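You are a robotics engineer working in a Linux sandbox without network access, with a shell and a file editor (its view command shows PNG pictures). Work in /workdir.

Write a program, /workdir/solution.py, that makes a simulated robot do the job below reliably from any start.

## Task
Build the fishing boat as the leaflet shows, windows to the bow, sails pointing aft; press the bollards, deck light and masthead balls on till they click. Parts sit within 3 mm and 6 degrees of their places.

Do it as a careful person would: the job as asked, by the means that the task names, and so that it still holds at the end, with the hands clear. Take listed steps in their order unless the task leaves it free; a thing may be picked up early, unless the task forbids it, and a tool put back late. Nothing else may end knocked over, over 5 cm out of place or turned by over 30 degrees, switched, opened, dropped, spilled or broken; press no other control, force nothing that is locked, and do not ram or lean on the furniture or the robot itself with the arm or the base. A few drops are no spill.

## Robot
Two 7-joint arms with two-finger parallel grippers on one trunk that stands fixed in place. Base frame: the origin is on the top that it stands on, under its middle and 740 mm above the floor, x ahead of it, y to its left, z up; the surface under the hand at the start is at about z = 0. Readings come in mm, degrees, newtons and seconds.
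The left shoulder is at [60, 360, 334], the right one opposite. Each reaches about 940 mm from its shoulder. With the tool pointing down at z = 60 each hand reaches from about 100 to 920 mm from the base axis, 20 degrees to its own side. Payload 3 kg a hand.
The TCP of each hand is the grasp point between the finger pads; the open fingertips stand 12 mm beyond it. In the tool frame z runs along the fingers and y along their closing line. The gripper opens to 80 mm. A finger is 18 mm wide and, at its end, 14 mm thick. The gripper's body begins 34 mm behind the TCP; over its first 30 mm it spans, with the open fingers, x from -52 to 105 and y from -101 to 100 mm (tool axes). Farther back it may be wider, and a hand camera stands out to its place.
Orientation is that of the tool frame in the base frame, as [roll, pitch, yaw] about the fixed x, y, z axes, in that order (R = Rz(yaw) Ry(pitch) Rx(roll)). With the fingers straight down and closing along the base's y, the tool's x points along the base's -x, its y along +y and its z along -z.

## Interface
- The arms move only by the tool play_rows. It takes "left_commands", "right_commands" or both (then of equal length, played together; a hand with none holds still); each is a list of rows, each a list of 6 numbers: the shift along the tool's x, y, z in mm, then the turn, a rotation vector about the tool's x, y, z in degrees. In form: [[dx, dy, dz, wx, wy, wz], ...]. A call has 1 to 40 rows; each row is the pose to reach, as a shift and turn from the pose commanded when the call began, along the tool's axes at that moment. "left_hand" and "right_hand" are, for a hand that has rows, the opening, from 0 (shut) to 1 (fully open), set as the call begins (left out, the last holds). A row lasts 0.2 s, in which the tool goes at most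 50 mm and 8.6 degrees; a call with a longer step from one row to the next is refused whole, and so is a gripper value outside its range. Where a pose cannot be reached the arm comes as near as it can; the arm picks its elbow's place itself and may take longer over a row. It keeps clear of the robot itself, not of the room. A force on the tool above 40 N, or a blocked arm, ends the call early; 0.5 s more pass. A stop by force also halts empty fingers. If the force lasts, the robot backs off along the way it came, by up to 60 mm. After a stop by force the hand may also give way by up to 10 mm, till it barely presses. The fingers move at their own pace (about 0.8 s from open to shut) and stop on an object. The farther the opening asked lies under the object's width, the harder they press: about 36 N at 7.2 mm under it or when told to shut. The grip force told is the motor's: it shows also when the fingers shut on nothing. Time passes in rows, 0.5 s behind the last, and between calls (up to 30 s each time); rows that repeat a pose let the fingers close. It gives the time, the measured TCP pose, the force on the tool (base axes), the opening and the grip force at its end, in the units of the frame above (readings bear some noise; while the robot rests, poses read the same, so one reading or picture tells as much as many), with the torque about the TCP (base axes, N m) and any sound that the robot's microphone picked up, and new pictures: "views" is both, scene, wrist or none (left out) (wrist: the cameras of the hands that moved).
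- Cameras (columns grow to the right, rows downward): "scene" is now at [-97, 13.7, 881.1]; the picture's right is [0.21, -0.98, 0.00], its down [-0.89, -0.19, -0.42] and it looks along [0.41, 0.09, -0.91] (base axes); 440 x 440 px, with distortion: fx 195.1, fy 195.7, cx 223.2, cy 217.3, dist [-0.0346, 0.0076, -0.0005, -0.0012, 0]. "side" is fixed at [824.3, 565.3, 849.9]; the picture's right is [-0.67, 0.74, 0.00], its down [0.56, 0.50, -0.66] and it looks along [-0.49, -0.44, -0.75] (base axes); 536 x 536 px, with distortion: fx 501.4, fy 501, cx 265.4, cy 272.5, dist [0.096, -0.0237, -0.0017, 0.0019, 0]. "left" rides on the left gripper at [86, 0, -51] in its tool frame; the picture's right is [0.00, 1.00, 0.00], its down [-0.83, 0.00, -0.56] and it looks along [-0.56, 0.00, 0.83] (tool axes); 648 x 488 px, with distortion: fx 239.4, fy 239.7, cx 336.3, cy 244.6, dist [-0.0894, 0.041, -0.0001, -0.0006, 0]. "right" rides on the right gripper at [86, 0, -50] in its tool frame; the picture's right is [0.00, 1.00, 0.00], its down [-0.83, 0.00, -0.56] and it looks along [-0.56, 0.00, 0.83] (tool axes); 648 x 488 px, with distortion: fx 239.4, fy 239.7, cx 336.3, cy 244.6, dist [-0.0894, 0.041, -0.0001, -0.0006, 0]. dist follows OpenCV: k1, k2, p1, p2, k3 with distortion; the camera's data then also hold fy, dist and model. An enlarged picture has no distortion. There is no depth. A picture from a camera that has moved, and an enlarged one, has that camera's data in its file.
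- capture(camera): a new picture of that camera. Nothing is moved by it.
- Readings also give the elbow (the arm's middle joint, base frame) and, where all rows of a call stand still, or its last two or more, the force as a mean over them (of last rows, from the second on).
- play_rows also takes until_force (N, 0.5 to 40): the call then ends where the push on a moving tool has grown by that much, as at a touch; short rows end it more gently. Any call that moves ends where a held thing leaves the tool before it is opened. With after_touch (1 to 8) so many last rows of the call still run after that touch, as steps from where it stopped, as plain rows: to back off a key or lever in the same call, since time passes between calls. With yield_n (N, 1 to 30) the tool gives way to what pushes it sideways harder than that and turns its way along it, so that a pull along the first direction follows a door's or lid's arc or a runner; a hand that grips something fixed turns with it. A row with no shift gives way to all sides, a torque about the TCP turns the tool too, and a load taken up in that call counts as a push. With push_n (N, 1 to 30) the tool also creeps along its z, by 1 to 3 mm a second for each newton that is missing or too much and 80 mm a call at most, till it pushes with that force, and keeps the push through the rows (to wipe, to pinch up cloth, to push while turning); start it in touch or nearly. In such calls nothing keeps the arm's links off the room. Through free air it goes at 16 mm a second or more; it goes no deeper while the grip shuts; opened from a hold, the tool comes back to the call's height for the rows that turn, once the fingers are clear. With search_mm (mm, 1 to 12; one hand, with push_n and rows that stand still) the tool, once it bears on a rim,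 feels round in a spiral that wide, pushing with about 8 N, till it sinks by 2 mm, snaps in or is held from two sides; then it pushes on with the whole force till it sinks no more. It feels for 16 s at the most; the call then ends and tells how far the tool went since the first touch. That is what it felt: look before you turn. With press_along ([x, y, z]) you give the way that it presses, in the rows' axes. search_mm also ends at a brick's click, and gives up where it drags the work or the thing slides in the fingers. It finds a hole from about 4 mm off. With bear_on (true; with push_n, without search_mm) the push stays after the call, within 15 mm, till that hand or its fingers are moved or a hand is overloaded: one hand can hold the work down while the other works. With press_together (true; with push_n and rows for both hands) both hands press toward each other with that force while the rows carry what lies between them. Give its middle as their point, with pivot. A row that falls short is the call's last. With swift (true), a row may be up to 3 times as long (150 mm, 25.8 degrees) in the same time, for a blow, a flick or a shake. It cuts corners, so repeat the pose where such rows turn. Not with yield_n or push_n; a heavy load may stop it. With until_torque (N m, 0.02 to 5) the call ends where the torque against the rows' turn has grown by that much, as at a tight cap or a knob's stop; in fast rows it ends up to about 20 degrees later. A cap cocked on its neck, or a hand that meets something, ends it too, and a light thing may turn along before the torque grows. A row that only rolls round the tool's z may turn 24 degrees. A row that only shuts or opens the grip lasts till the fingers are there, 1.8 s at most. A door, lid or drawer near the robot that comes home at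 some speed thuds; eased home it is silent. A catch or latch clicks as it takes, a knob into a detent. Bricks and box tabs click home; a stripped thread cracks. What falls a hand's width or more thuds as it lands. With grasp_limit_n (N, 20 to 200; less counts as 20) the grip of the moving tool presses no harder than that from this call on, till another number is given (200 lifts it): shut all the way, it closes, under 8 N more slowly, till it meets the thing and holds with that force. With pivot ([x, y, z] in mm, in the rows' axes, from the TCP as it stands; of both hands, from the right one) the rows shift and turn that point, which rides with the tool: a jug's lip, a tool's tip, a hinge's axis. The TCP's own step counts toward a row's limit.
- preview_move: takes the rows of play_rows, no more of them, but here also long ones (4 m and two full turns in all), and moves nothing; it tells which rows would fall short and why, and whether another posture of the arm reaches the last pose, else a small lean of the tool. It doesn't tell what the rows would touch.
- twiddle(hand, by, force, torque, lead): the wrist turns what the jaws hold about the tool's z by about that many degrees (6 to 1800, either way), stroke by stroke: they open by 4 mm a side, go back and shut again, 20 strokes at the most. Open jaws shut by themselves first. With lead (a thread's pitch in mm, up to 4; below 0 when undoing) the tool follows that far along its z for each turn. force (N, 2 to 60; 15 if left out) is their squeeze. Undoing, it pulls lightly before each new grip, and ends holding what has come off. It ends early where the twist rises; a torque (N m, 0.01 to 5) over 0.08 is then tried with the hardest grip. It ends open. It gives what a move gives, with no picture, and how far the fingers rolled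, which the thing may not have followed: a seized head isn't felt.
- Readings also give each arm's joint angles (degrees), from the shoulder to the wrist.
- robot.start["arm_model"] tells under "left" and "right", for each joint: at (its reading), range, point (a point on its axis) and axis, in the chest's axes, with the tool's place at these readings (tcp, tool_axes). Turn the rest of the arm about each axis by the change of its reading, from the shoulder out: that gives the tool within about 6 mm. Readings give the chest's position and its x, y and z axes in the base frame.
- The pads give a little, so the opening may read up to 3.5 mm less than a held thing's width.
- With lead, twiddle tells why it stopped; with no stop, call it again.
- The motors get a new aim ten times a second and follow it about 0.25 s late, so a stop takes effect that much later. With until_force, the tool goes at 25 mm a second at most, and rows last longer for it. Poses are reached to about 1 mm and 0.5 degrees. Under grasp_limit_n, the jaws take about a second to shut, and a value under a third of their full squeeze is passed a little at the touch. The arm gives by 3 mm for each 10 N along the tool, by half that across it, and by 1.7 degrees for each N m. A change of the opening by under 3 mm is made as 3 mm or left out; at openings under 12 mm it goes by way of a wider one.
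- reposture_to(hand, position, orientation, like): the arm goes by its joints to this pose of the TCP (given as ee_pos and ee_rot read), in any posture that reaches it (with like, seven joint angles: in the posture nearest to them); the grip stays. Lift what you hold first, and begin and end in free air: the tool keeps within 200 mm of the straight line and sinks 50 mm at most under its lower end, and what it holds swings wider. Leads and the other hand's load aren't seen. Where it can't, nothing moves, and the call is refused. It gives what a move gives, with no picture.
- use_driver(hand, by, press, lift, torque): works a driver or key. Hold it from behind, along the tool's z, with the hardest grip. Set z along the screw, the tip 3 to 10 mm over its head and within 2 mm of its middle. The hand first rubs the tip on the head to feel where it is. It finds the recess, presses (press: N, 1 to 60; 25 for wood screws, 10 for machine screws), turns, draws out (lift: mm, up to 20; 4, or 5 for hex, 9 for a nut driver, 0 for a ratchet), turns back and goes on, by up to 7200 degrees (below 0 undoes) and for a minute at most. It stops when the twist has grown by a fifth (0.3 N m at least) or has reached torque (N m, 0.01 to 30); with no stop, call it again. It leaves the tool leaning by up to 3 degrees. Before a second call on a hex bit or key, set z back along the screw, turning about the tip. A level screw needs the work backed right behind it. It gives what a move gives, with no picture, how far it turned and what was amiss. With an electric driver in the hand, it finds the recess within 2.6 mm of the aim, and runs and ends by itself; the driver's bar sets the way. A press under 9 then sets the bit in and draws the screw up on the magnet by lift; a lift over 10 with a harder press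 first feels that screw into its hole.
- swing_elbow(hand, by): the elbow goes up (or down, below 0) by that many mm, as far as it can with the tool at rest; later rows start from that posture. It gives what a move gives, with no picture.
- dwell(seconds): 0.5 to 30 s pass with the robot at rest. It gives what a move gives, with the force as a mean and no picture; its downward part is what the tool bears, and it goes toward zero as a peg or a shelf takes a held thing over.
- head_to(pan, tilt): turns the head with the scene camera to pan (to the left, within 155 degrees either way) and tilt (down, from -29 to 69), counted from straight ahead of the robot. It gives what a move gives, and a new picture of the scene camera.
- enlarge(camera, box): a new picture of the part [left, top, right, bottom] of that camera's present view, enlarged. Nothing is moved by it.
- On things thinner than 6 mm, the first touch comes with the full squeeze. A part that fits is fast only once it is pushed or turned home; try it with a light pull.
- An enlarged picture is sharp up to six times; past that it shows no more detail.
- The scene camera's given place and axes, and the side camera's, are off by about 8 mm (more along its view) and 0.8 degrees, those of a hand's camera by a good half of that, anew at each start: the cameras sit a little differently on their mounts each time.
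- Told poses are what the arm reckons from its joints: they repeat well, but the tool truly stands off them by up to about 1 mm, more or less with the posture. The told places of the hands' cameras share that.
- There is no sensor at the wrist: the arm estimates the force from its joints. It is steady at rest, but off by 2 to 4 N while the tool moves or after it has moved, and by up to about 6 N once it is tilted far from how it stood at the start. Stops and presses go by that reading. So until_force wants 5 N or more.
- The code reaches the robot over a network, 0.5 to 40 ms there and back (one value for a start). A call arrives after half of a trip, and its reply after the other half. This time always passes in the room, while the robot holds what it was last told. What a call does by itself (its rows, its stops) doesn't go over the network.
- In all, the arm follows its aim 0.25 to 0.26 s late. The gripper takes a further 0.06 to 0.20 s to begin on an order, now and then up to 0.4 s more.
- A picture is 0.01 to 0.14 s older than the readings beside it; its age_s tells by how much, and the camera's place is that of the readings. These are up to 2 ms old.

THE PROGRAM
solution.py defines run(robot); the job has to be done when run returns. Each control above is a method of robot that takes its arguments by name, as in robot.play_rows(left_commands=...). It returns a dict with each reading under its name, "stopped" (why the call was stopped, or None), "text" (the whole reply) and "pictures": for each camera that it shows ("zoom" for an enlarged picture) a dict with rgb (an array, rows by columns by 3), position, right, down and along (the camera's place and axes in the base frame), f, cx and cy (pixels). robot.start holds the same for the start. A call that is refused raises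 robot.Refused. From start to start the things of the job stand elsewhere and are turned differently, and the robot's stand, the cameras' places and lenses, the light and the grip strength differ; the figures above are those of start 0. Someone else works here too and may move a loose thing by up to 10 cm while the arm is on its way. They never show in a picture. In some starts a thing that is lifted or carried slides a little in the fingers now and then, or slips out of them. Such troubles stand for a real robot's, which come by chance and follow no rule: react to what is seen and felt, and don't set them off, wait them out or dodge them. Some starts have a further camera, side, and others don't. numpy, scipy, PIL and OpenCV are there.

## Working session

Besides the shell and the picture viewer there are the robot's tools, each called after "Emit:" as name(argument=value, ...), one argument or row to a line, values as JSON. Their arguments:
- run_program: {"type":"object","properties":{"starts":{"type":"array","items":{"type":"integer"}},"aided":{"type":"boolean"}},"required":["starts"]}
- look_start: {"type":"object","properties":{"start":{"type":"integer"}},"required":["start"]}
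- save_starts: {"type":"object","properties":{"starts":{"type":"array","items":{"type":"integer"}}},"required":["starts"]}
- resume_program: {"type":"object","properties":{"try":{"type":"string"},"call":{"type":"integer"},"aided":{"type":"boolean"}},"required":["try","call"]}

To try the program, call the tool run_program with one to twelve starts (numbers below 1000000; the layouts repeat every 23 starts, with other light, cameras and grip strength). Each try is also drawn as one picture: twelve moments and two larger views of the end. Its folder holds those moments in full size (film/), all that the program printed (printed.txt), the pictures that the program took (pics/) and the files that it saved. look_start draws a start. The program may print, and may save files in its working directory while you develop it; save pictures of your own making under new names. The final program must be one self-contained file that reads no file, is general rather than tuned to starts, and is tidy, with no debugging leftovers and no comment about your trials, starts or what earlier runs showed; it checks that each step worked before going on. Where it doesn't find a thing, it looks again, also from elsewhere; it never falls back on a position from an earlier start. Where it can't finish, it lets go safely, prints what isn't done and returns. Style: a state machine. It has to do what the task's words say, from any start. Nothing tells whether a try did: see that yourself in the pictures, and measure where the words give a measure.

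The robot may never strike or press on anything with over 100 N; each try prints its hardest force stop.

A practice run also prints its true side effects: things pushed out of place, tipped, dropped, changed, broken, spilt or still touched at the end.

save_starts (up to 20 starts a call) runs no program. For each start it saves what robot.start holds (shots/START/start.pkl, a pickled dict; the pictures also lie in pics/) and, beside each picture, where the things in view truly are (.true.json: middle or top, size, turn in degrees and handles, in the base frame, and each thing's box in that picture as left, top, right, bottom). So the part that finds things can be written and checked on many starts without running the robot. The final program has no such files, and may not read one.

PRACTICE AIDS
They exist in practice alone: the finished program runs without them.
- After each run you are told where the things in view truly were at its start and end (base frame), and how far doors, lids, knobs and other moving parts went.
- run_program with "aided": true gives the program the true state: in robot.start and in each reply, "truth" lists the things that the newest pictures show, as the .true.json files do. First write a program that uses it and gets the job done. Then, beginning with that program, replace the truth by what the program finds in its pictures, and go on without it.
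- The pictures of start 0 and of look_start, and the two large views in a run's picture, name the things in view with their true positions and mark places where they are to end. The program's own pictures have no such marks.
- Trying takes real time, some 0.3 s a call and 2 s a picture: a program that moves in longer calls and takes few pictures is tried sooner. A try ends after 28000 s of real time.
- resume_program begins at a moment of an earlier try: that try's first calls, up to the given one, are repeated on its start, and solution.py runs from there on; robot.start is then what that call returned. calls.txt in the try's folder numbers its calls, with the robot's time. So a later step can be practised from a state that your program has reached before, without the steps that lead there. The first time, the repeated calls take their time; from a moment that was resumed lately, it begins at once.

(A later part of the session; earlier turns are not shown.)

```bash
cd /workdir && cat src/g_plan.py
```

```text
# ---------------------------------------------------------------- choosing hand, grip and postures

APPROACH = 75.0         # a hand comes straight down on a part from this high, and goes up again
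HOVER = 25.0            # a held part waits this high over its peg
HAND_ROOM = 8.0         # what a hand likes to have round it among things
LEEWAY = 2.5            # how much of its margin it gives up where there is no other way
PICK_PLAY, RELEASE_PLAY = 12.0, 7.0     # how much wider than the part the fingers open
PAD_MIDDLE = frame([0, 0, 4])
TILTS = (0, 15, -15, 28, -28, 40, -40, 50, -50, 62, -62, 75, 90)
# A way to take a part: the tool's pose in the base frame, in the part's axes, and there once the fingers have shut.
PICK = np.dtype([("cost", float), ("tool", float, (4, 4)), ("stance", float, (4, 4)), ("grip", float, (4, 4)),
                 ("width", float), ("opening", float), ("sound", bool)])


@dataclass
class Reach:
    """A tool pose that an arm can take, with the posture from which it comes straight down to it."""

    arm: Arm
    cost: float
    index: int
    pose: np.ndarray
    posture: np.ndarray


@dataclass
class Targets:
    """Poses in which a part may be let go, with their costs and the heights of the ways down to them."""

    poses: np.ndarray
    costs: np.ndarray
    heights: np.ndarray
    aside: bool = False     # they are on the table, not on the boat

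    def raised(self, by):
        return Targets(raised(self.poses, by), self.costs, self.heights, self.aside)


@dataclass
class Transfer:
    """How to take a part from where it is to a target."""

    part: Thing
    targets: Targets
    cost: float
    hold: np.void           # a PICK
    pick: Reach
    place: Reach
    idle: np.ndarray        # the other arm's posture meanwhile


def likenesses(kind):
    """The turns that leave a part looking the same."""
    return np.array([frame(yaw=yaw) for yaw in np.arange(0, 360, kind.period or 15)])


def aligned(kind, pose, like):
    """The pose, turned about its own z as near to `like` as leaves the part looking the same."""
    turn = inverse(pose) @ like
    yaw = math.degrees(math.atan2(turn[1, 0] - turn[0, 1], turn[0, 0] + turn[1, 1]))
    return pose @ frame(yaw=kind.period * round(yaw / kind.period) if kind.period else yaw)


def raised(poses, heights):
    out = poses.copy()
    out[:, 2, 3] += heights
    return out


def slant(poses):
    """How far from straight down the fingers point."""
    return np.degrees(np.arccos(np.clip(-poses[..., 2, 2], -1, 1)))


def awkwardness(arm, q):
    tight = np.maximum(25 - np.minimum(q - arm.low, arm.high - q), 0)
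    return (np.sum(tight ** 2, -1) / 200 + np.maximum(60 - q[..., 3], 0) / 6
            + np.abs(q[..., 2]) / 45 + np.abs(q[..., 4]) / 70 + 3 * (np.abs(q[..., 4]) > 90))


def pad_overlaps(grips, length, heights):
    """Along how many mm of a side's height the pads bear; the grips are in that side's axes."""
    reach, overlaps = max(length / 2 - 2, 0), []
    for inwards in (-3, 0, 3) if length else (0,):
        along = np.clip(grips[:, 0, 3:] + inwards, -reach, reach)
        points = np.stack(np.broadcast_arrays(along, 0, np.arange(*heights, 0.5)), -1) - grips[:, None, :3, 3]
        x, _, z = np.moveaxis(points @ grips[:, :3, :3], -1, 0)
        overlaps.append(0.5 * np.sum((np.abs(x) < 8) & (z > -4.5) & (z < 10.5), 1))
    return np.max(overlaps, 0)


def level_sides(part):
    """The sides across which the fingers can close level: (the part's like pose, side, the tool's yaw)."""
    found = {}
    for turn, side, flip in itertools.product(likenesses(part.kind), part.kind.sides, (0, 180)):
        x, y, z = (part.pose @ turn @ side[0])[:3, 1]
        yaw = math.degrees(math.atan2(-x, y)) + flip
        if abs(z) < 0.1:
            found.setdefault(round(yaw / 5) % 72, (part.pose @ turn, side, yaw))
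    return list(found.values())


def picks(kind, like, side, yaw, options):
    """The picks by one side of a part, raised where the hand would meet what the part rests on.

    options: rows of (tilt, height, offset, roll, skew, shift). With the last three, the fingers push the part into
    line as they shut.
    """
    axes, width, length, heights = side
    tilt, height, offset, roll, skew, shift = options.T
    none = np.zeros(len(options))
    aims = nudges(np.c_[carry(like @ axes, np.c_[offset, none, height]), none, none, none + yaw])
    leaning = frame(rotation=FINGERS_DOWN) @ nudges(np.outer(tilt, np.eye(6)[4])) @ inverse(PAD_MIDDLE)
    askew = nudges(np.outer(skew, np.eye(6)[5])) @ nudges(np.c_[none, shift, none, roll, none, none])
    opening = width + PICK_PLAY + 2 * np.abs(shift) + np.hypot(roll, skew) * (0.15 + width / 200)
    found = np.zeros(len(options), PICK)
    found["width"], found["opening"] = width, np.minimum(opening, 80)
    bottoms = hand_centres(aims @ askew @ leaning, found["opening"])[..., 2] - HAND["radius"] - HAND["room"]
    aims = raised(aims, np.maximum(carry(like, kind.shape.corners)[:, 2].min() + 0.6 - bottoms.min(1), 0))
    found["tool"] = aims @ askew @ leaning
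    found["stance"], found["grip"] = inverse(like) @ found["tool"], inverse(like) @ aims @ leaning
    higher_pad = raised(aims, (width / 2 + np.abs(shift)) * np.abs(np.radians(roll))) @ leaning
    overlap = pad_overlaps(inverse(like @ axes) @ higher_pad, length, heights)
    flaw = np.maximum(4.5 - overlap, 0) + np.maximum(opening - 84, 0)
    found["sound"] = flaw == 0
    found["cost"] = (np.abs(tilt) / 7 + np.abs(height - np.clip(kind.holds[0], *heights)) / 7 + 0.3 * (axes[1, 1] < 0.5)
                     + np.abs(offset) / (3 + length / 6) + np.maximum(9 - overlap, 0) / 1.5 + 10 * flaw
                     + np.hypot(roll, skew) / 6 + np.abs(shift) / 6)
    return found


def crowding(room, enough=HAND_ROOM):
    """What a lack of room costs."""
    return 0.4 * (enough - room) + 4 * np.maximum(-room, 0)


class Planner:
    """Finds reaches and transfers that keep clear of the world."""

    def __init__(self, world):
        self.world = world

    def rests(self, arm):
        """Postures with the hand drawn up out of the way, the best first."""
        q = np.array([(turn, lean, 0, 105, 0, 75 - lean, -45) for turn in (0, -40, 25, -80, 50)
                      for lean in (-45, -25, -5)], float)
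        bulk = arm.bulk[arm.bulk["link"] > 1]
        return q[self.world.room(arm.centres(q, bulk), bulk) > TRAVEL_ROOM - 1]

    def idles(self, arm):
        """A few such postures for the other arm."""
        return self.rests(self.world.other(arm))[::3]

    def parking(self, arm, idle):
        """What it costs to bring the other arm into the posture `idle`."""
        return np.abs(idle - self.world.postures[self.world.other(arm)]).max() / 100

    def hand_room(self, poses, heights, openings, skip=(), enough=HAND_ROOM):
        """The least room that a hand has as it comes down to each tool pose; it may end right over something."""
        heights, openings = (np.broadcast_to(value, len(poses)) for value in (heights, openings))
        room = np.full(len(poses), enough)
        for share in np.linspace(0, 1, 1 + math.ceil(heights.max(initial=0) / 15)):
            alive = np.flatnonzero(room > -LEEWAY)
            centres = hand_centres(raised(poses[alive], share * heights[alive]), openings[alive])
            found = self.world.room(centres, HAND, skip, enough)
            room[alive] = np.where((found < 0) | (share > 0) | (heights[alive] == 0), np.minimum(room[alive], found), enough)
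        return room

    def hand_costs(self, poses, heights, openings, skip=(), enough=HAND_ROOM):
        """For each tool pose, what the hand's lack of room costs; infinite if it can't come down to it."""
        room = self.hand_room(poses, heights, openings, skip, enough)
        return np.where(room >= 0, crowding(room, enough), np.inf)

    def reach(self, arm, poses, costs, heights, skip=(), idle=None, near=None, limit=np.inf):
        """The cheapest of the tool poses to which the arm can come straight down from those heights."""
        heights = np.broadcast_to(heights, len(poses))
        usable = np.flatnonzero(costs < limit)
        index, q = arm.postures(poses[usable])
        index = usable[index]
        near = self.world.postures[arm] if near is None else near
        cost = costs[index] + awkwardness(arm, q) + np.abs(q - near).max(1) / 120
        order = np.flatnonzero((cost < limit) & (arm.slack(q) > 5))
        order = order[np.argsort(cost[order])]
        order = np.r_[order[:24], order[24::1 + len(order) // 600]]
        for some in np.split(order, range(24, len(order), 150)) if len(order) else ():
            at, room = q[some], self.world.arm_room(arm, q[some], arm.bulk, skip, idle)
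            for share in np.linspace(0, 1, 1 + math.ceil(heights.max() / 30))[1:]:
                some, at, room = some[room > -LEEWAY], at[room > -LEEWAY], room[room > -LEEWAY]
                if len(some):
                    ahead = arm.follow(at, raised(poses[index[some]], share * heights[index[some]]))
                    smooth = (np.abs(ahead - at).max(1) < 16) & (arm.slack(ahead) > 4)
                    at = np.where(smooth[:, None], ahead, at)
                    room = np.minimum(room, np.where(smooth, self.world.arm_room(arm, at, arm.bulk, skip, idle), -99))
            total = np.where((room > -LEEWAY) & self.world.untried(arm, at, 20),
                             cost[some] + 0.4 * crowding(room, TRAVEL_ROOM), np.inf)
            if np.isfinite(total).any():
                best = total.argmin()
                return Reach(arm, total[best], index[some[best]], poses[index[some[best]]], at[best])
        return None

    def viewpoint(self, arm, point, distance, slants=(10, 25, 40), skip=(), side=None, idle=None):
        """A reach from which the hand's camera has the point in free view; `side` is the way to look from."""
        sight = CAMERA_MOUNT[:3, 3] + distance * CAMERA_MOUNT[:3, :3] @ unit([0, -0.1, 1])
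        options = grid(np.array(slants, float), np.arange(0.0, 360, 20))
        poses = np.array([tool_pose(point, yaw, 28 - angle) @ frame(-sight) for angle, yaw in options])
        eyes = (poses @ CAMERA_MOUNT)[:, :3, 3]
        costs = np.abs(options[:, 0] - slants[0]) / 15 + 2.5 * self.hand_costs(poses, 0, 80, enough=TRAVEL_ROOM)
        if side is not None:
            costs += 4 * (1 - unit((eyes - point)[:, :2]) @ unit(side))
        screens = self.world.screens(skip)
        costs += [10 * screened(eye, np.array([point], float), screens, 6)[0] for eye in eyes]
        return self.reach(arm, poses, costs, 0, idle=idle)

    def prod(self, arm, part, idle):
        """A reach that puts the shut fingertips on top of a part."""
        top = carry(part.pose, part.shape.high * UP) + 3 * UP
        options = grid([0.0, 10.0, -10.0], np.arange(0.0, 360, 15))
        poses = np.array([tool_pose(top, yaw, tilt) @ frame([0, 0, -FINGERTIP]) for tilt, yaw in options])
        costs = np.abs(options[:, 0]) / 4 + self.hand_costs(poses, APPROACH, 0, [part])
        return self.reach(arm, poses, costs, APPROACH, [part], idle)

    def seats(self, step):
        """The targets on the boat for a step."""
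        turns_ = likenesses(step.kind)
        early = np.repeat(np.array(step.early, float), len(turns_))
        poses = np.tile(self.world.hull.pose @ frame(step.seat) @ turns_, (len(step.early), 1, 1))
        return Targets(raised(poses, early), early / 12, np.maximum(step.slide + HOVER - early, 50))

    def free_spots(self, part, bare):
        """The targets on the table, out of the bare points, that leave the most room to take the part again."""
        world = self.world
        bare = bare[world.on_table(bare, 90) & (bare[:, 0] > 120)]
        away = np.linalg.norm(bare[:, :2] - part.pose[:2, 3], axis=1)
        low = world.clearance(bare + 10 * UP, part.shape.radius + 50, [part]) - part.shape.radius
        worth = low + 0.5 * world.clearance(bare + 100 * UP, 150, [part]) - away / 30
        for arm in world.arms:
            worth -= np.maximum(np.abs(np.linalg.norm((bare - arm.shoulder)[:, :2], axis=1) - 500) - 200, 0) / 8
        worth[(low < 12) | (away < 30)] = -np.inf
        rests = [rest @ turn for rest, _ in part.kind.rests if lean_of(rest) < 135
                 for turn in (np.eye(4), frame(yaw=180))[:1 + (lean_of(rest) > 45 and part.kind.period < 360)]]
        poses, costs, most = [], [], worth.max(initial=-np.inf)
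        while np.isfinite(worth).any() and len(costs) < 5 * 12 * len(rests):
            spot = bare[worth.argmax()]
            for rest, yaw in itertools.product(rests, range(0, 360, 30)):
                poses.append(frame(spot, yaw) @ rest)
                costs.append((most - worth.max()) / 5 + lean_of(rest) / 8)
            worth[np.linalg.norm(bare - spot, axis=1) < 110] = -np.inf
        return Targets(np.reshape(poses, (-1, 4, 4)), np.array(costs), np.full(len(costs), APPROACH), aside=True)

    def placing(self, arm, part, hold, targets, idle=None, near=None, limit=np.inf):
        """The best reach that puts the held part on one of the targets."""
        poses = targets.poses @ hold["grip"]
        costs = np.where((slant(poses) > 95) | (np.abs(poses[:, 2, 1]) > 0.3), np.inf, targets.costs)
        some = costs < limit
        costs[some] += self.hand_costs(poses[some], targets.heights[some], hold["width"] + RELEASE_PLAY, [part])
        return self.reach(arm, poses, costs, targets.heights, [part], idle, near, limit)

    def lift(self, part):
        """How far a part has to be lifted to come free."""
        fitted = [step for step, own in self.world.parts.items() if own is part and part.parent is self.world.hull]
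        return max([APPROACH, *(step.slide + HOVER for step in fitted)])

    def square_picks(self, part):
        """The picks that hold a part squarely, in groups of one grip."""
        found = np.concatenate([
            picks(part.kind, like, side, yaw, grid(TILTS, part.kind.holds, span(0.3 * side[2], 8), [0], [0], [0]))
            for like, side, yaw in level_sides(part)] or [np.zeros(0, PICK)])
        found = found[found["sound"]]
        found["cost"] += self.hand_costs(found["tool"], self.lift(part), found["opening"])
        found = found[np.isfinite(found["cost"])]
        grips = np.unique(found["grip"].round(1) + 0.0, axis=0, return_inverse=True)[1].ravel()
        return [found[grips == k] for k in np.unique(grips)]

    def rough_picks(self, part):
        """Picks that are good enough to set a part aside, in groups; they are bred from random ones."""
        random, found = np.random.default_rng(0), [np.zeros(0, PICK)]
        sides = level_sides(part)
        for like, side, yaw in sides:
            length, (low, high) = side[2:]
            bounds = np.array([(-36, low - 5, -length / 2 - 9, -16, -35, -28), (66, high + 8, length / 2 + 9, 16, 35, 28)])
            parents = max(12, 200 // len(sides))
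            options = random.uniform(*bounds, (30 * parents, 6))
            options[:, 3:] *= random.random((len(options), 3)) < 0.5
            for scatter in 0.08 * 0.8 ** np.arange(7):
                tried = picks(part.kind, like, side, yaw, options)
                room = self.hand_room(tried["tool"], APPROACH, tried["opening"])
                tried["cost"] += crowding(room)
                found.append(tried[tried["sound"] & (room > -LEEWAY)])
                options = np.repeat(options[np.argsort(tried["cost"])[:parents]], 10, 0)
                change = random.normal(0, scatter, options.shape) * (random.random(options.shape) < 0.5)
                options = np.clip(options + change * np.ptp(bounds, axis=0), *bounds)
        found = np.concatenate(found)
        found = found[np.argsort(found["cost"])]
        found = found[np.sort(np.unique(np.round(7 * found["tool"][:, :3, :3]) + 0.0, axis=0, return_index=True)[1])]
        return [found[k:k + 30] for k in range(0, len(found), 30)]

    def transfer(self, part, targets, groups=None):
        """The cheapest way to bring the part to one of the targets, or None."""
        best = None
        groups = sorted(self.square_picks(part) if groups is None else groups, key=lambda group: group["cost"].min())
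        rests = {arm: self.idles(arm) for arm in self.world.arms}
        for choice, group, arm in itertools.product(range(4), groups, self.world.arms):
            if choice >= len(rests[arm]) or (choice and best and best.cost < 16):
                continue
            idle = rests[arm][choice]
            base = 2 * choice + self.parking(arm, idle)
            spare = (best.cost if best else np.inf) - base
            if spare < group["cost"].min() + 2:
                continue
            pick = self.reach(arm, group["tool"], group["cost"], self.lift(part), [part], idle, limit=spare - 1)
            if pick:
                hold = group[pick.index].copy()
                place = self.placing(arm, part, hold, targets, idle, pick.posture, spare - pick.cost)
                if place and pick.cost + place.cost < spare:
                    best = Transfer(part, targets, base + pick.cost + place.cost, hold, pick, place, idle)
        return best

    def ahead(self, todo, step):
        """The world as it will be when that step's turn has come."""
        hull = self.world.hull
        return self.world.supposing({self.world.parts[earlier]: (hull.pose @ frame(earlier.seat), hull)
                                     for earlier in todo[:todo.index(step)]})

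    def staging(self, todo, step, bare):
        """A transfer that sets a step's part down where it can be taken to its seat when its turn comes."""
        part = self.world.parts[step]
        groups, targets = self.rough_picks(part), self.free_spots(part, bare)
        for _ in range(8):
            transfer = self.transfer(part, targets, groups)
            if transfer is None:
                return None
            rest = targets.poses[transfer.place.index]
            with self.ahead(todo, step), self.world.supposing({part: (rest, None)}):
                if self.transfer(part, self.seats(step)):
                    return transfer
            near = np.linalg.norm(targets.poses[:, :3, 3] - rest[:3, 3], axis=1) < 60
            alike = np.abs(targets.poses[:, :3, :3] - rest[:3, :3])[..., 2 * (not part.kind.period)].max(1) < 0.7
            targets.costs[near] += np.where(alike[near], np.inf, 2)
        return None

    def boxed_in(self, todo, step, bare):
        """Whether a step's part will be out of the hands' reach by the time that its turn comes."""
        part = self.world.parts[step]
        with self.ahead(todo, step):
            return not (self.transfer(part, self.seats(step))
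                        or self.transfer(part, self.free_spots(part, bare), self.rough_picks(part)))
```

```bash
cd /workdir && cat dev/tail.py dev/opt.py dev/tf.py dev/seg.sh dev/ed.py build.py; cat dev/data.py
```

```text
# ======== development harness
import pickle, time, traceback, json, sys
np.set_printoptions(precision=1,suppress=True,linewidth=220)
OPT=dict(stop=None)
_print=print
LOG=None
def print(*a,**k):
    if LOG is None: _print(*a,**k)
    else: _print(*a,file=LOG); LOG.flush()
NOTES=[]
class Rec:
    def __init__(s,robot):
        s._r=robot; s.Refused=robot.Refused; s.start=robot.start; s.n=0; s.t=robot.start['time']; s.truth=robot.start.get('truth')
        s.f=open('calls.pkl','wb') if not hasattr(type(robot),'offline') else None
        s._dump('start',{},robot.start)
    def _dump(s,name,k,r):
        if s.f is None: return
        if isinstance(r,dict):
            r=dict(r); r['pictures']={c:{a:b for a,b in p.items() if a!='rgb'} for c,p in r.get('pictures',{}).items()}
        pickle.dump((s.n,name,k,r),s.f); s.f.flush()
    def __getattr__(s,name):
        fn=getattr(s._r,name)
        def call(**k):
            s.n+=1
            try: r=fn(**k)
            except s.Refused as e:
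                s._dump(name,k,str(e)); print(f'   [{s.n}] REFUSED',name,e); raise
            s._dump(name,k,r); s.t=r.get('time',s.t)
            if r.get('truth'): s.truth=r['truth']
            if name=='play_rows':
                h='left' if 'left_commands' in k else 'right'
                o={a:b for a,b in k.items() if not a.endswith('commands')}; rows=k[h+'_commands']
                extra=[l for l in r['text'].split('\n') if not l.startswith(('left_','right_','time','chest','head pan','left joints','right joints','stops so far'))]
                print(f'   [{s.n}] {h[0]} rows{len(rows)}',np.array(rows[-1]),' '.join(f'{a}={np.round(b,2)}' for a,b in o.items()),'->',r[h+'_ee_pos'],'F',r[h+'_ft_force'],'w',r[h+'_grip_width'],r[h+'_grip_force'],' '.join(extra)[:330])
            elif r.get('stopped'): print(f'   [{s.n}] STOPPED',name,r['stopped'])
            return r
        return call
REC=None
def say(*a): print(f'[{REC.n}]',*a)
def pp(P): return 'None' if P is None else '(%.2f %.2f %.2f | yaw %.1f lean %.1f)'%(*P[:3,3],yaw_of(P),lean_of(P))
def kname(k):
    return next((s.name for s in STEPS if s.kind is k),None) or {id(HULL):'hull',id(RACK):'rack',id(LEAFLET):'leaflet'}.get(id(k),'?')
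def spy(owner,name,show):
    fn=owner[name] if isinstance(owner,dict) else getattr(owner,name)
    def w(*a,**k):
        t0=time.process_time(); r=fn(*a,**k); m=show(r,*a,**k)
        if m: say(f'  {name}:',m,'%.1fs'%(time.process_time()-t0))
        return r
    if isinstance(owner,dict): owner[name]=w
    else: setattr(owner,name,w)
G=globals()
def sg(r): return f'{kname(r.kind)} {pp(r.pose)} cover {r.cover:.2f} share {r.share:.2f}'
spy(G,'examine',lambda r,*a,**k:sg(r) if r.cover>0 else None)
spy(G,'ringed',lambda r,*a:f'{r:.2f}')
spy(G,'settle',lambda r,*a,**k:sg(r) if r.kind in(HULL,RACK,LEAFLET) else None)
spy(G,'calibrate',lambda r,h,*a:f'{h.name} {pp(r)} corr {np.round(h.correction[:3,3],2).tolist()} {np.round(spin_of(h.correction),2).tolist()} mount {np.round(h.mount[:3,3],2).tolist()}')
spy(Router,'find',lambda r,s:f'{s.arm.name} '+('NONE' if r is None else f'{len(r)} legs p{s.patience:.1f} to {np.round(s.ends[1])} tcp {np.round(s.tools[1][:3,3])}'))
def find_route(*a): return Router(*a).find()
spy(Scout,'track',lambda r,s,v,t:None if r is None else f'{kname(t.kind)} {r} {pp(t.pose)}')
spy(Scout,'identify',lambda r,s,h,p,rad:f'{p} r{rad:.0f} '+('' if r else 'STRANGER'))
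spy(Scout,'next_target',lambda r,s,*a:f'{r} missing {[k.name for k,p in s.world.parts.items() if p.pose is None]}')
def tr(r):
    if r is None: return 'NONE'
    g=r.hold['grip']; return f'{"ASIDE "+kname(r.part.kind)+" " if r.targets.aside else ""}{r.pick.arm.name} cost {r.cost:.1f} (pick {r.pick.cost:.1f} place {r.place.cost:.1f}) w{r.hold["width"]:.0f}/{r.hold["opening"]:.0f} grip {g[:3,3]}{(six_of(inverse(g)@r.hold["stance"]).round().astype(int).tolist()) if r.targets.aside else ""} tilt {slant(g):.0f} slant {slant(r.pick.pose):.0f}/{slant(r.place.pose):.0f} q {np.round(r.pick.posture)} -> {np.round(r.place.posture)} z {r.place.pose[2,3]:.0f} idle {r.idle[0]:.0f}'
spy(Planner,'transfer',lambda r,*a,**k:tr(r))
_tri=Scout.triangulate
def _t(views,part,pose):
    r=_tri(views,part,pose); say('  triangulate:',len(views),pp(r[0]),'share %.2f'%r[1],'in tool',np.round((inverse(views[-1].tool)@r[0])[:3,3],2).tolist()); return r
Scout.triangulate=staticmethod(_t)
spy(Scout,'find_again',lambda r,s,h,p:pp(p.pose))
spy(Scout,'measure_grip',lambda r,h,v:f'{np.round(r[0],1).tolist()} share {r[1]:.2f} part {pp(h.load.pose)}')
Scout.measure_grip=staticmethod(Scout.measure_grip)
spy(Scout,'measure_seat',lambda r,s,*a:f'{pp(r)} hull {pp(s.world.hull.pose)}')
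spy(Scout,'measure_fitted',lambda r,s,h,st:f'{len(h)} cover {r.cover:.2f} share {r.share:.2f} off {np.round(s.world.parts[st].local[:3,3]-st.seat,2).tolist()} {np.round(spin_of(s.world.parts[st].local),1).tolist()}')
def snapshot(b):
    W=b.world; names={id(p):s.name for s,p in W.parts.items()}; names.update({id(W.hull):'hull',id(W.rack):'rack',id(W.leaflet):'leaflet'})
    L=lambda P:None if P is None else np.asarray(P).tolist()
    return dict(things={names[id(t)]:(L(t.local),names.get(id(t.parent))) for t in [W.hull,W.rack,W.leaflet,*W.parts.values()]},table=L(W.table),clutter=[L(c.shape.solids[0]) for c in W.clutter],
        hands={h.name:dict(correction=L(h.correction),mount=L(h.mount),green=L(h.green),q=L(W.postures[h.arm]),grip=L(h.grip),load=names.get(id(h.load))) for h in b.hands.values()},strangers=[(L(p),float(r)) for p,r in b.scout.strangers],head=L(b.scout.head_correction),bare=np.packbits(b.scout.bare).tobytes().hex(),
        done=[s.name for s in STEPS if s not in getattr(b,'todo',STEPS)],call=REC.n)
def restore(W,d):
    by={s.name:p for s,p in W.parts.items()}; by.update(hull=W.hull,rack=W.rack,leaflet=W.leaflet)
    for n,(P,par) in d['things'].items(): by[n].local=None if P is None else np.array(P); by[n].parent=by.get(par)
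    W.table=np.array(d['table']); W.clutter=[fixture([np.array(c)]) for c in d['clutter']]; W.unknown=0.0
    return by
def watch_states():
    for st in State:
        if st is State.DONE: continue
        def make(name,fn):
            def w(b):
                step=b.todo[0].name if getattr(b,'todo',None) else ''
                say('==',name,step,'t=%.0f'%REC.t)
                if name=='plan' and REC.f:
                    open('snaps.jsonl','a').write(json.dumps(snapshot(b))+'\n')
                    if not getattr(b,'shown',0):
                        b.shown=1
                        for s,p in b.world.parts.items(): print('     ',s.name,pp(p.pose))
                        print('      table',b.world.table.ravel(),'clutter',[(c.shape.low,c.shape.high) for c in b.world.clutter])
                if OPT['stop'] and OPT['stop'](name,step): return State.DONE
                try: return fn(b)
                except Trouble as e: say('BLOCKED',e); NOTES.append(f'[{REC.n}] {name}: {e}'[:110]); raise
            return w
        setattr(Builder,st.name.lower(),make(st.name.lower(),getattr(Builder,st.name.lower())))
watch_states()
def run(robot):
    global REC,LOG
    REC=Rec(robot); t0=time.time()
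    if REC.f: LOG=open('log.txt','w')
    b=G['B']=Builder(REC)
    try:
        if OPT.get('resume'):
            d=OPT['resume']; by=restore(b.world,d); REC.n=d['call']
            for h in b.hands.values():
                e=d['hands'][h.name]; h.correction,h.mount,h.green=(np.array(e[k]) for k in('correction','mount','green'))
                if e['load']: h.load,h.grip=by[e['load']],np.array(e['grip'])
            b.scout.strangers=[(np.array(p),r) for p,r in d['strangers']]; b.scout.head_correction=np.array(d['head']); b.uncalibrated=[]; b.scout.bare=np.unpackbits(np.frombuffer(bytes.fromhex(d['bare']),np.uint8))[:len(b.scout.bare)]>0; b.overview=b.scout.head_view(robot.start['pictures']['scene']) if 'scene' in robot.start['pictures'] else None
            b.todo=[s for s in STEPS if s.name not in d['done']]
            b.run(State.PLAN)
        else: b.run()
    except Exception:
        if hasattr(type(robot),'offline'): raise
        print(traceback.format_exc()); NOTES.append('CRASH '+traceback.format_exc()[-300:])
    say('END sim %.0f real %.0f cpu %.0f'%(REC.t,time.time()-t0,time.process_time()))
    _print('left',len(b.todo),'real %.0f'%(time.time()-t0),'|',len(NOTES),'; '.join(NOTES[-4:]))
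OPT['stop']=None
ATTEMPTS=14
exec(open('/workdir/dev/data.py').read())
import io; LOG=io.StringIO()
class R: n=0
REC=R
B=Builder(Fake('20_0')); res={}
for o in items('fitted',A[0] if A else '*'):
    if 'view' not in o: continue
    by=restore(B.world,o['snap']); part=by[o['step']]; st=next(s for s in STEPS if s.name==o['step'])
    v=unpack(o['view'],o['opening']); v.screens=B.world.screens([part,*B.world.clutter])
    r=B.scout.measure_fitted([v],st); res.setdefault(st.name[:12],[]).append('%.2f/%.2f/%.1f/%.0f'%(r.cover,r.share,*B.faults(st)))
    part.put(shifted(part.pose,[0,0,0]),B.world.hull)
for k in res: _print(k,*res[k])
#!/bin/bash
# seg.sh RUN_START from to : compact log lines between two call numbers
d=$(ls -d /workdir/runs/$(printf %03d ${1%_*})_start${1#*_}); python3 - "$d/log.txt" $2 $3 "$4" <<'PY'
import sys,re
f,a,b,pat=sys.argv[1],int(sys.argv[2]),int(sys.argv[3]),sys.argv[4]
for l in open(f):
    m=re.match(r'\s*\[(\d+)\]',l)
    if m and a<=int(m[1])<=b and not re.search('examine|ringed|find:|track:|settle',l) and (not pat or re.search(pat,l)):
        l=re.sub(r'-?0\.0\b(?!\d)','0',l); l=re.sub(r'\s+',' ',l).replace('until_force','uf').replace('-0. ','0 ').replace(' 0. ',' 0 '); l=re.sub(r' \d+\.\ds ?$','',l)
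        print(l.strip()[:175])
PY
def sub(path, old, new):
    path='/workdir/src/'+path
    s=open(path).read(); assert s.count(old)==1,(path,old[:60],s.count(old)); open(path,'w').write(s.replace(old,new))
def between(path, a, b, new):
    path='/workdir/src/'+path
    s=open(path).read(); i=s.index(a); j=s.index(b,i) if b else len(s); open(path,'w').write(s[:i]+new+s[j:])
import glob,sys
src=[ '/workdir/src/head.py']+sorted(glob.glob('/workdir/src/[a-z]_*.py'))
def text(extra=()): return '\n'.join(open(f).read().rstrip('\n')+'\n' for f in src+list(extra))
if __name__=='__main__':
    open('/workdir/solution.py','w').write(text(sys.argv[1:]))
import sys; A=sys.argv[1:]; sys.argv=['x']; exec(open('/workdir/dev/replay.py').read().split("if __name__")[0])
KIND={s.name:s.kind for s in STEPS}
def items(what,pat='*'):
    return [o for f in sorted(glob.glob(f'/workdir/dev/data_{pat}.pkl')) for o in pickle.load(open(f,'rb')) if o['what']==what]
def unpack(d,opening):
    v=View.__new__(View); v.__dict__.update(d); v.rgb=cv2.imdecode(d['rgb'],1); v._masks={}; v._tensors={}; v.screens=[]
    v.robot=[(PALM,v.tool),*((FINGER,v.tool@p) for p in finger_poses(opening))]; return v.balance(v.green)
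def crop(v,shape,poses,S=300,label=''):
    px=v.project(carry(poses[0],shape.corners)); c=(px.min(0)+px.max(0))/2; r=np.ptp(px,axis=0).max()*.62; sc=S/2/r
    im=draw(v,[(shape,p) for p in poses],sc) if sc<4 else None
    im=cv2.getRectSubPix(im,(S,S),tuple((c*sc).tolist())); cv2.putText(im,label,(3,14),0,.45,(255,255,0),1); return im
def sheet(ims,cols,path='/workdir/v/a.png'):
    ims=list(ims)
    while len(ims)%cols: ims.append(0*ims[0])
    cv2.imwrite(path,np.vstack([np.hstack(ims[i:i+cols]) for i in range(0,len(ims),cols)]))
```

```bash
cd /workdir && cp -r src bak/src_6 && python3 - <<'E'
import sys; sys.path.insert(0,'dev')
from ed import *
sub('i_scout.py',"best = sightings[sightings[1].score > sightings[0].score + 0.15]","best = sightings[1] if sightings[1].score > sightings[0].score + 0.15 else sightings[0]")
E
time python3 dev/tf.py; cat src/e_arm.py
```

```text
# ---------------------------------------------------------------- the arms' kinematics

UPPER_ARM = np.array([82.5, 0.0, 316.0])
FOREARM = np.array([-82.5, 0.0, 384.0])
WRIST_TO_TOOL = np.array([-88.0, 0.0, 207.0])
FINGERS_DOWN = np.diag([-1.0, 1.0, -1.0])
CAMERA_MOUNT = frame([86, 0, -51], rotation=spin([0, -34, 0]) @ spin([0, 0, 90]))
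TOOL = 6
FINGERTIP = 12.0

# A sphere that rides on a link. It has to keep `room` from things, and the robot keeps it a `berth` from itself.
# `jaw` tells which way the gripper's opening moves it.
SPHERE = np.dtype([("link", int), ("at", float, 3), ("radius", float), ("room", float), ("berth", float),
                   ("jaw", float)])
# The right arm as rods of spheres: link, the rod's two ends in that link's axes, radius, room, berth.
ARM_RODS = [
    (0, (0, 0, -190), (0, 0, -120), 60, 0, 34), (0, (0, -10, -80), (0, -78, 0), 58, 0, 34),
    (1, (0, 78, 0), (0, 10, 80), 58, 0, 34), (1, (0, 0, 120), (0, 0, 190), 58, 8, 34),
    (2, (0, 0, 215), (35, 20, 270), 58, 10, 36), (2, (82, 20, 316), (82, 62, 316), 56, 10, 36),
    (3, (0, -20, 0), (0, -62, 0), 56, 10, 36), (3, (-40, -25, 45), (-82, 0, 100), 58, 10, 36),
    (4, (0, 0, -250), (0, 10, -210), 58, 10, 36), (4, (0, 50, -185), (0, 55, -175), 45, 10, 36),
    (4, (0, 76, -150), (0, 94, -45), 34, 10, 36), (4, (0, 45, 0), (0, 82, 0), 50, 10, 36),
    (5, (0, 0, 0), (-45, 0, 0), 50, 8, 36), (5, (-88, 0, -42), (-88, 0, 25), 47, 8, 36),
    (6, (0, 0, -145), (0, 0, -130), 46, 6, 34),
    *((6, (12 * x, 45 * y, -127), (9 * x, 66 * y, -123), 24, 4, 34) for x in (1, -1) for y in (1, -1)),
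    (6, (0, -80, -98), (0, 80, -98), 23, 3, 35), (6, (0, -81, -76), (0, 81, -76), 23, 3, 35),
    (6, (0, -82, -55), (0, 82, -55), 21, 2, 35), (6, (-10, -93, -42), (-10, 93, -42), 8, 2, 35),
    (6, (10, -93, -42), (10, 93, -42), 8, 2, 35), (6, (-42, -10, -50), (-42, 10, -50), 12, 2, 33),
    (6, (-40, 0, -60), (-40, 0, -72), 18, 2, 33), (6, (35, 0, -97), (72, 0, -70), 10, 4, 26),
    (6, (87, -4, -55), (87, 4, -55), 21, 4, 26),
]
# One finger's spheres: x, y from the pad's face, z, radius.
FINGER_SPHERES = ([(x, y, z, 3) for x in (-6, 0, 6) for y in (3, 11) for z in (-3, 3, 9)]
                  + [(x, y, z, 6.5) for x in (-4, 4) for y, z in ((12, -9), (16, -16), (19, -23), (19, -30))])
SPHERES = np.array(
    [(link, centre, radius, room, berth, 0) for link, a, b, radius, room, berth in ARM_RODS
     for centre in np.linspace(a, b, 1 + math.ceil(math.dist(a, b) / (0.9 * radius)))]
    + [(TOOL, (x, jaw * y, z), radius, 1, 25, jaw) for jaw in (1, -1) for x, y, z, radius in FINGER_SPHERES], SPHERE)
HAND = SPHERES[SPHERES["link"] == TOOL]


def hand_centres(poses, openings):
    """Where the hand's spheres are (n, spheres, 3) at the tool poses."""
    at = np.tile(HAND["at"], (len(poses), 1, 1))
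    at[..., 1] += np.multiply.outer(openings, HAND["jaw"]) / 2
    return at @ poses[:, :3, :3].transpose(0, 2, 1) + poses[:, None, :3, 3]


def finger_shape():
    """One finger as its camera sees it, the pad's face at y = 0."""
    side = [(8.8, -5.1), (8.8, 8.7), (7.9, 10.8), (5.8, 11.7)]
    outline = side + [(-x, z) for x, z in side[::-1]]
    stem = np.array([rectangle(18, 7.3, -5.1, 0, 11.9), rectangle(21, 13.7, -22.4, 0, 18.9),
                     rectangle(21, 13.7, -35, 0, 18.9)])
    return Shape([plate(outline, 0, 9.5)], plain=[plate(outline, 9.5, 14.3), stem], step=0.5)


FINGER = finger_shape()
PALM = Shape(plain=[block(40, 202, -120, -34)])


def finger_poses(opening):
    return [frame(yaw=yaw) @ frame([0, opening / 2, 0]) for yaw in (0, 180)]


def turns(axis, degrees):
    """Rotation matrices about the y (1) or z (2) axis for an array of angles."""
    angle = np.radians(degrees)
    out = np.zeros(angle.shape + (3, 3))
    a, b = (axis + 1) % 3, (axis + 2) % 3
    out[..., axis, axis] = 1
    out[..., a, a] = out[..., b, b] = np.cos(angle)
    out[..., b, a], out[..., a, b] = np.sin(angle), -np.sin(angle)
    return out


def tool_pose(xyz, yaw, tilt=0.0):
    """The tool with its fingers down, turned about the vertical; a positive tilt lifts its camera."""
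    return frame(xyz, yaw) @ frame(rotation=FINGERS_DOWN @ spin([0, tilt, 0]))


class Arm:
    """Forward and inverse kinematics of one arm; joint angles in degrees, one posture to a row."""

    def __init__(self, name, start):
        model = start["arm_model"][name]
        self.name = name
        self.side = np.sign(model["axis"][0][2])
        self.shoulder = np.round(np.add(start["chest position"], model["point"][0]))
        self.low, self.high = np.array(model["range"], float).T
        self.spheres = SPHERES.copy()
        self.spheres["at"][SPHERES["link"] < TOOL, 1] *= self.side
        self.bulk = self.spheres[SPHERES["radius"] > 15]

    def opened(self, opening):
        """All its spheres, with the fingers that far apart."""
        spheres = self.spheres.copy()
        spheres["at"][:, 1] += spheres["jaw"] * opening / 2
        return spheres

    def centres(self, q, spheres):
        """Where the spheres are (n, spheres, 3) in the postures q."""
        axes, origins = self.links(q)
        out = np.empty((len(axes), len(spheres), 3))
        for k in range(7):
            own = spheres["link"] == k
            out[:, own] = spheres["at"][own] @ axes[:, k].transpose(0, 2, 1) + origins[:, k, None]
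        return out

    def links(self, q):
        """Axes (n, 7, 3, 3) and origins (n, 7, 3) of the links behind the seven joints; the last is the tool."""
        q = np.atleast_2d(q)
        axes = [turns(2, self.side * q[:, 0])]
        for k in range(1, 7):
            axes.append(axes[-1] @ (turns(1, q[:, k]) if k % 2 else turns(2, self.side * q[:, k])))
        shoulder = np.tile(self.shoulder, (len(q), 1))
        elbow = shoulder + axes[2] @ UPPER_ARM
        wrist = elbow + axes[3] @ FOREARM
        origins = [shoulder, shoulder, shoulder, elbow, wrist, wrist, wrist + axes[5] @ WRIST_TO_TOOL]
        return np.stack(axes, 1), np.stack(origins, 1)

    def tool(self, q):
        axes, origins = self.links(q)
        return frame(origins[0, 6], rotation=axes[0, 6])

    def slack(self, q):
        """How far the posture is from a joint's end, or from where the wrist locks."""
        locked = np.hypot((np.abs(q[..., 4]) - 90) / 2, q[..., 5]) - 6
        return np.minimum(np.minimum(q - self.low, self.high - q).min(-1), locked)

    def postures(self, poses, step=4.0):
        """All postures for the tool poses, the last joint taken in steps: (index of the pose, posture)."""
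        last = np.arange(self.low[6] + step, self.high[6], step)
        index = np.repeat(np.arange(len(poses)), len(last))
        q7 = np.tile(last, len(poses))
        axes6 = poses[index, :3, :3] @ turns(2, -self.side * q7)
        reach = poses[index, :3, 3] - axes6 @ WRIST_TO_TOOL - self.shoulder
        upper, fore = np.linalg.norm(UPPER_ARM), np.linalg.norm(FOREARM)
        crook = math.degrees(math.atan2(UPPER_ARM[0], UPPER_ARM[2]) - math.atan2(FOREARM[0], FOREARM[2]))
        with np.errstate(invalid="ignore"):
            q4 = crook + np.degrees(np.arccos((np.sum(reach ** 2, 1) - upper ** 2 - fore ** 2) / (2 * upper * fore)))
            in4 = turns(1, -q4) @ UPPER_ARM + FOREARM
            in6 = np.einsum("nij,ni->nj", axes6, reach)
            roll = np.degrees(np.arcsin(-in6[:, 1] / in4[:, 0]))
        found = []
        for q5 in (roll, wrap(180 - roll)):
            q6 = np.degrees(np.arctan2(in4[:, 0] * np.cos(np.radians(q5)), in4[:, 2]) - np.arctan2(in6[:, 0], in6[:, 2]))
            axes3 = axes6 @ turns(1, -q6) @ turns(2, -q5) @ turns(1, -q4)
            for way in (1, -1):
                q1 = np.degrees(np.arctan2(way * axes3[:, 1, 2], way * axes3[:, 0, 2]))
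                q2 = way * np.degrees(np.arccos(np.clip(axes3[:, 2, 2], -1, 1)))
                q3 = np.degrees(np.arctan2(way * axes3[:, 2, 1], -way * axes3[:, 2, 0]))
                found.append(np.c_[self.side * q1, q2, self.side * q3, q4, self.side * q5, wrap(q6 - 70) + 70, q7])
        found = np.concatenate(found)
        possible = self.slack(found) > 0
        return np.tile(index, 4)[possible], found[possible]

    def follow(self, q, poses):
        """The postures that the least joint motion leads to, from q to nearby poses; NaN where there is none."""
        q = np.array(q, float, ndmin=2)
        for _ in range(5):
            axes, origins = self.links(q)
            tool = origins[:, 6]
            spins = np.stack([axes[:, k, :, 1] if k % 2 else self.side * axes[:, k, :, 2] for k in range(7)], 1)
            jacobian = np.concatenate([np.cross(spins, tool[:, None] - origins), 200 * spins], 2).transpose(0, 2, 1)
            miss = np.c_[poses[..., :3, 3] - tool,
                         100 * np.cross(axes[:, 6], poses[..., :3, :3], axisa=-2, axisb=-2).sum(1)]
            damped = jacobian @ jacobian.transpose(0, 2, 1) + 25 * np.eye(6)
            q = q + np.degrees(np.einsum("nij,ni->nj", jacobian, np.linalg.solve(damped, miss[..., None])[..., 0]))
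        q[~(np.linalg.norm(miss, axis=1) < 1.0)] = np.nan
        return q
[ WARN:0@0.521] global loadsave.cpp:275 findDecoder imread_('/workdir/runs/020_start0/pics/000_scene.png'): can't open/read file: check file path/integrity
Traceback (most recent call last):
  File "/workdir/dev/tf.py", line 5, in <module>
    B=Builder(Fake('20_0')); res={}
              ~~~~^^^^^^^^
  File "<string>", line 28, in __init__
  File "<string>", line 22, in with_pics
TypeError: 'NoneType' object is not subscriptable

real	0m1.172s
user	0m0.734s
sys	0m0.112s
```

```bash
cd /workdir && cat dev/replay.py | cut -c1-260; ls shots/0 shots/0/pics; cat dev/grips.py | cut -c1-250
```

```text
import sys,pickle,glob
sys.path.insert(0,'/workdir')
import build, cv2
from mont import mont
exec(compile(build.text(['/workdir/dev/tail.py']),'/workdir/dev/_all.py','exec')); open('/workdir/dev/_all.py','w').write(build.text(['/workdir/dev/tail.py']))
exec('def draw'+open('/workdir/dev/lib.py').read().split('def draw')[1])
def rundir(n):
    a,b=(str(n).split('_')+['*'])[:2]
    return glob.glob(f'/workdir/runs/{int(a):03d}_start{b}')[0]
@functools.cache
def picmap(n):
    files=sorted((f for f in glob.glob(rundir(n)+'/pics/*.png')),key=lambda f:int(f.split('/')[-1].split('_')[0]))
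    first=[f for f in files if f.split('/')[-1].startswith('000_')]; files=[f for f in files if f not in first]
    ks=[c[0] for c in calls_of(n)[1:] if isinstance(c[3],dict) and c[3]['pictures']]
    return dict(zip(ks[::-1],files[::-1])) if len(files)>=len(ks) else dict(zip(ks,files))
def calls_of(n):
    f=open(rundir(n)+'/calls.pkl','rb'); out=[]
    while True:
        try: out.append(pickle.load(f))
        except EOFError: return out
def with_pics(n,k,r):
    r=dict(r); r['pictures']={c:dict(p,rgb=cv2.imread(picmap(n)[k] if k else f'{rundir(n)}/pics/000_{c}.png')[:,:,::-1].copy()) for c,p in r['pictures'].items()}; return r
class End(BaseException): pass
class Fake:
    offline=1
    class Refused(Exception): pass
    def __init__(s,n,upto=10**9):
        s.run=n; s.c=calls_of(n); s.i=0; s.start=with_pics(n,0,s.c[0][3]); s.upto=upto
    def __getattr__(s,name):
        def call(**k):
            s.i+=1
            if s.i>=len(s.c) or s.c[s.i][0]>s.upto: raise End('end of record')
            n,nm,kk,r=s.c[s.i]
            if nm!=name: raise End(f'diverged at {n}: {name} instead of {nm}')
            if isinstance(r,str): raise s.Refused(r)
            return with_pics(s.run,n,r)
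        return call
def replay(n,upto=10**9):
    try: run(Fake(n,upto))
    except End as e: print(e)
    return B
if __name__=='__main__': replay(sys.argv[1],*map(int,sys.argv[2:]))
shots/0:
pics
start.pkl

shots/0/pics:
000_left.json
000_left.png
000_left.true.json
000_right.json
000_right.png
000_right.true.json
000_scene.json
000_scene.png
000_scene.true.json
000_side.json
000_side.png
000_side.true.json
# collects (view, kind, before) of every measure_grip call of a run by replaying it with the source it ran with
import sys; A=sys.argv[1:]; sys.argv=['x']; exec(open('/workdir/dev/replay.py').read().split("if __name__")[0])
import io,copy
LOG=io.StringIO(); out=[]
def pack(view):
    v=copy.copy(view); d=dict(v.__dict__); d.update(_hsv=None,_masks={},_tensors={},robot=None,screens=None); return d
_mg=Scout.measure_grip
def mg(s,h,v):
    out.append(dict(what='grip',run=RUN,call=REC.n,kind=kname(h.load.kind),view=pack(v),grip=h.grip.copy(),planned=B.transfer.hold['grip'].copy(),opening=h.opening,pick=B.transfer.pick.pose)); return _mg(s,h,v)
Scout.measure_grip=mg
_mf=Scout.measure_fitted
def mf(s,h,st):
    out.append(dict(what='fitted',run=RUN,call=REC.n+1,step=st.name,snap=snapshot(B),opening=h.opening)); cv=s.close_view
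    def c(*a): v=cv(*a); out[-1]['view']=pack(v); return v
    s.close_view=c; r=_mf(s,h,st); del s.close_view; return r
Scout.measure_fitted=mf
_tt=Scout.triangulate
def tt(views,part,pose):
    r=_tt(views,part,pose)
    if len(views)==3: out.append(dict(what='pick',run=RUN,call=REC.n,kind=kname(part.kind),views=[pack(v) for v in views],pose=r[0],opening=B.hand.opening))
    return r
Scout.triangulate=staticmethod(tt)
for a in A:
    RUN,upto=a.split(':'); out.clear(); replay(RUN,int(upto))
    for o in out:
        for v in o.get('views',[o.get('view')]):
            if v: v['rgb']=cv2.imencode('.png',v['rgb'])[1]
    pickle.dump(out,open(f'/workdir/dev/data_{RUN}.pkl','wb')); _print(RUN,len(out),REC.n,flush=True)
```

```bash
cd /workdir && python3 - <<'E'
s=open('dev/replay.py').read()
s=s.replace("else f'{rundir(n)}/pics/000_{c}.png')","else first_pic(n,c))")
s=s.replace("def with_pics(","def first_pic(n,c):\n    import os\n    f=f'{rundir(n)}/pics/000_{c}.png'\n    return f if os.path.exists(f) else f'/workdir/shots/{rundir(n).split(\"start\")[-1]}/pics/000_{c}.png'\ndef with_pics(")
open('dev/replay.py','w').write(s)
E
time python3 dev/tf.py
```

```text
winch drum 0.87/0.84/-0.0/0 0.86/0.82/-0.1/0 0.84/0.81/-0.1/0
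port bollard 0.72/0.71/1.2/0 0.72/0.65/0.1/0
starboard bo 0.79/0.86/0.5/0 0.87/0.64/0.1/0
orange fish  0.94/0.58/0.3/0 0.95/0.56/0.1/1
teal fish lo 0.92/0.41/-0.0/0 0.94/0.65/-0.3/0
deckhouse 0.95/0.92/0.1/0 0.99/0.94/0.5/0
smokestack 0.95/0.64/-0.1/0 0.95/0.60/-0.2/0
wheelhouse 0.92/0.62/-0.3/0 0.83/0.63/-0.0/0
cabin roof 0.85/0.91/-0.2/0 0.87/0.70/-0.5/0
deck light 0.52/0.62/-0.0/0 0.53/0.34/0.0/0 0.48/0.33/0.0/0
red side lam 0.92/0.72/0.0/0
real	0m3.761s
user	0m3.706s
sys	0m0.196s
```

```bash
cd /workdir && python3 build.py dev/tail.py dev/opt.py && python3 -m pyflakes solution.py 2>/dev/null | head; python3 -c "import ast;ast.parse(open('solution.py').read())"; cat dev/fz.py | cut -c1-220; cat dev/pic.py | cut -c1-220; df -h /workdir | tail -1
```

```text
import sys,re,glob
# fz.py RUN_START step : z/force trace of the set_on..check phases
a,b=sys.argv[1].split('_'); on=False; out=[]
for l in open(glob.glob(f'/workdir/runs/{int(a):03d}_start{b}')[0]+'/log.txt'):
    m=re.match(r'\[(\d+)\] == (\w+) (.*) t=',l)
    if m:
        on=sys.argv[2] in m[3] and m[2] in('set_on','press','push_home','set_aside','let_go')
        if on and m[2]!='let_go': out.append(f'\n[{m[1]}] {m[2]}:')
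    m=re.search(r'measure_seat: \((\S+) (\S+) (\S+)',l)
    if m: seat=m.groups()
    m=re.search(r'measure_grip.*part \((\S+) (\S+) (\S+) \| yaw \S+ lean (\S+)\)',l)
    if m and on: out.append('part-seat(%.1f %.1f %.1f l%s)'%(*(float(p)-float(s) for p,s in zip(m.groups(),seat)),m[4]))
    m=re.search(r'-> \[(.*?)\] F \[(.*?)\] w \S+ \S+(.*)',l)
    if m and on:
        p=m[1].split(', '); F=m[2].split(', '); out.append(f'{p[2]}:{F[2]}'+(f'({F[0]},{F[1]})' if len(sys.argv)>3 else '')+('S' if 'stopped' in m[3] else '')+('!' if 'snap' in m[3] or 'click' in m[3] else ''))
print(*out)
import sys; A=sys.argv[1:]; sys.argv=['x']; exec(open('/workdir/dev/replay.py').read().split("if __name__")[0])
pm=picmap(A[0]); mont([pm[int(k)] for k in A[3:]],'/workdir/v/a.png',int(A[1]),float(A[2]))
/dev/vda        252G  1.8G   80G   3% /
```

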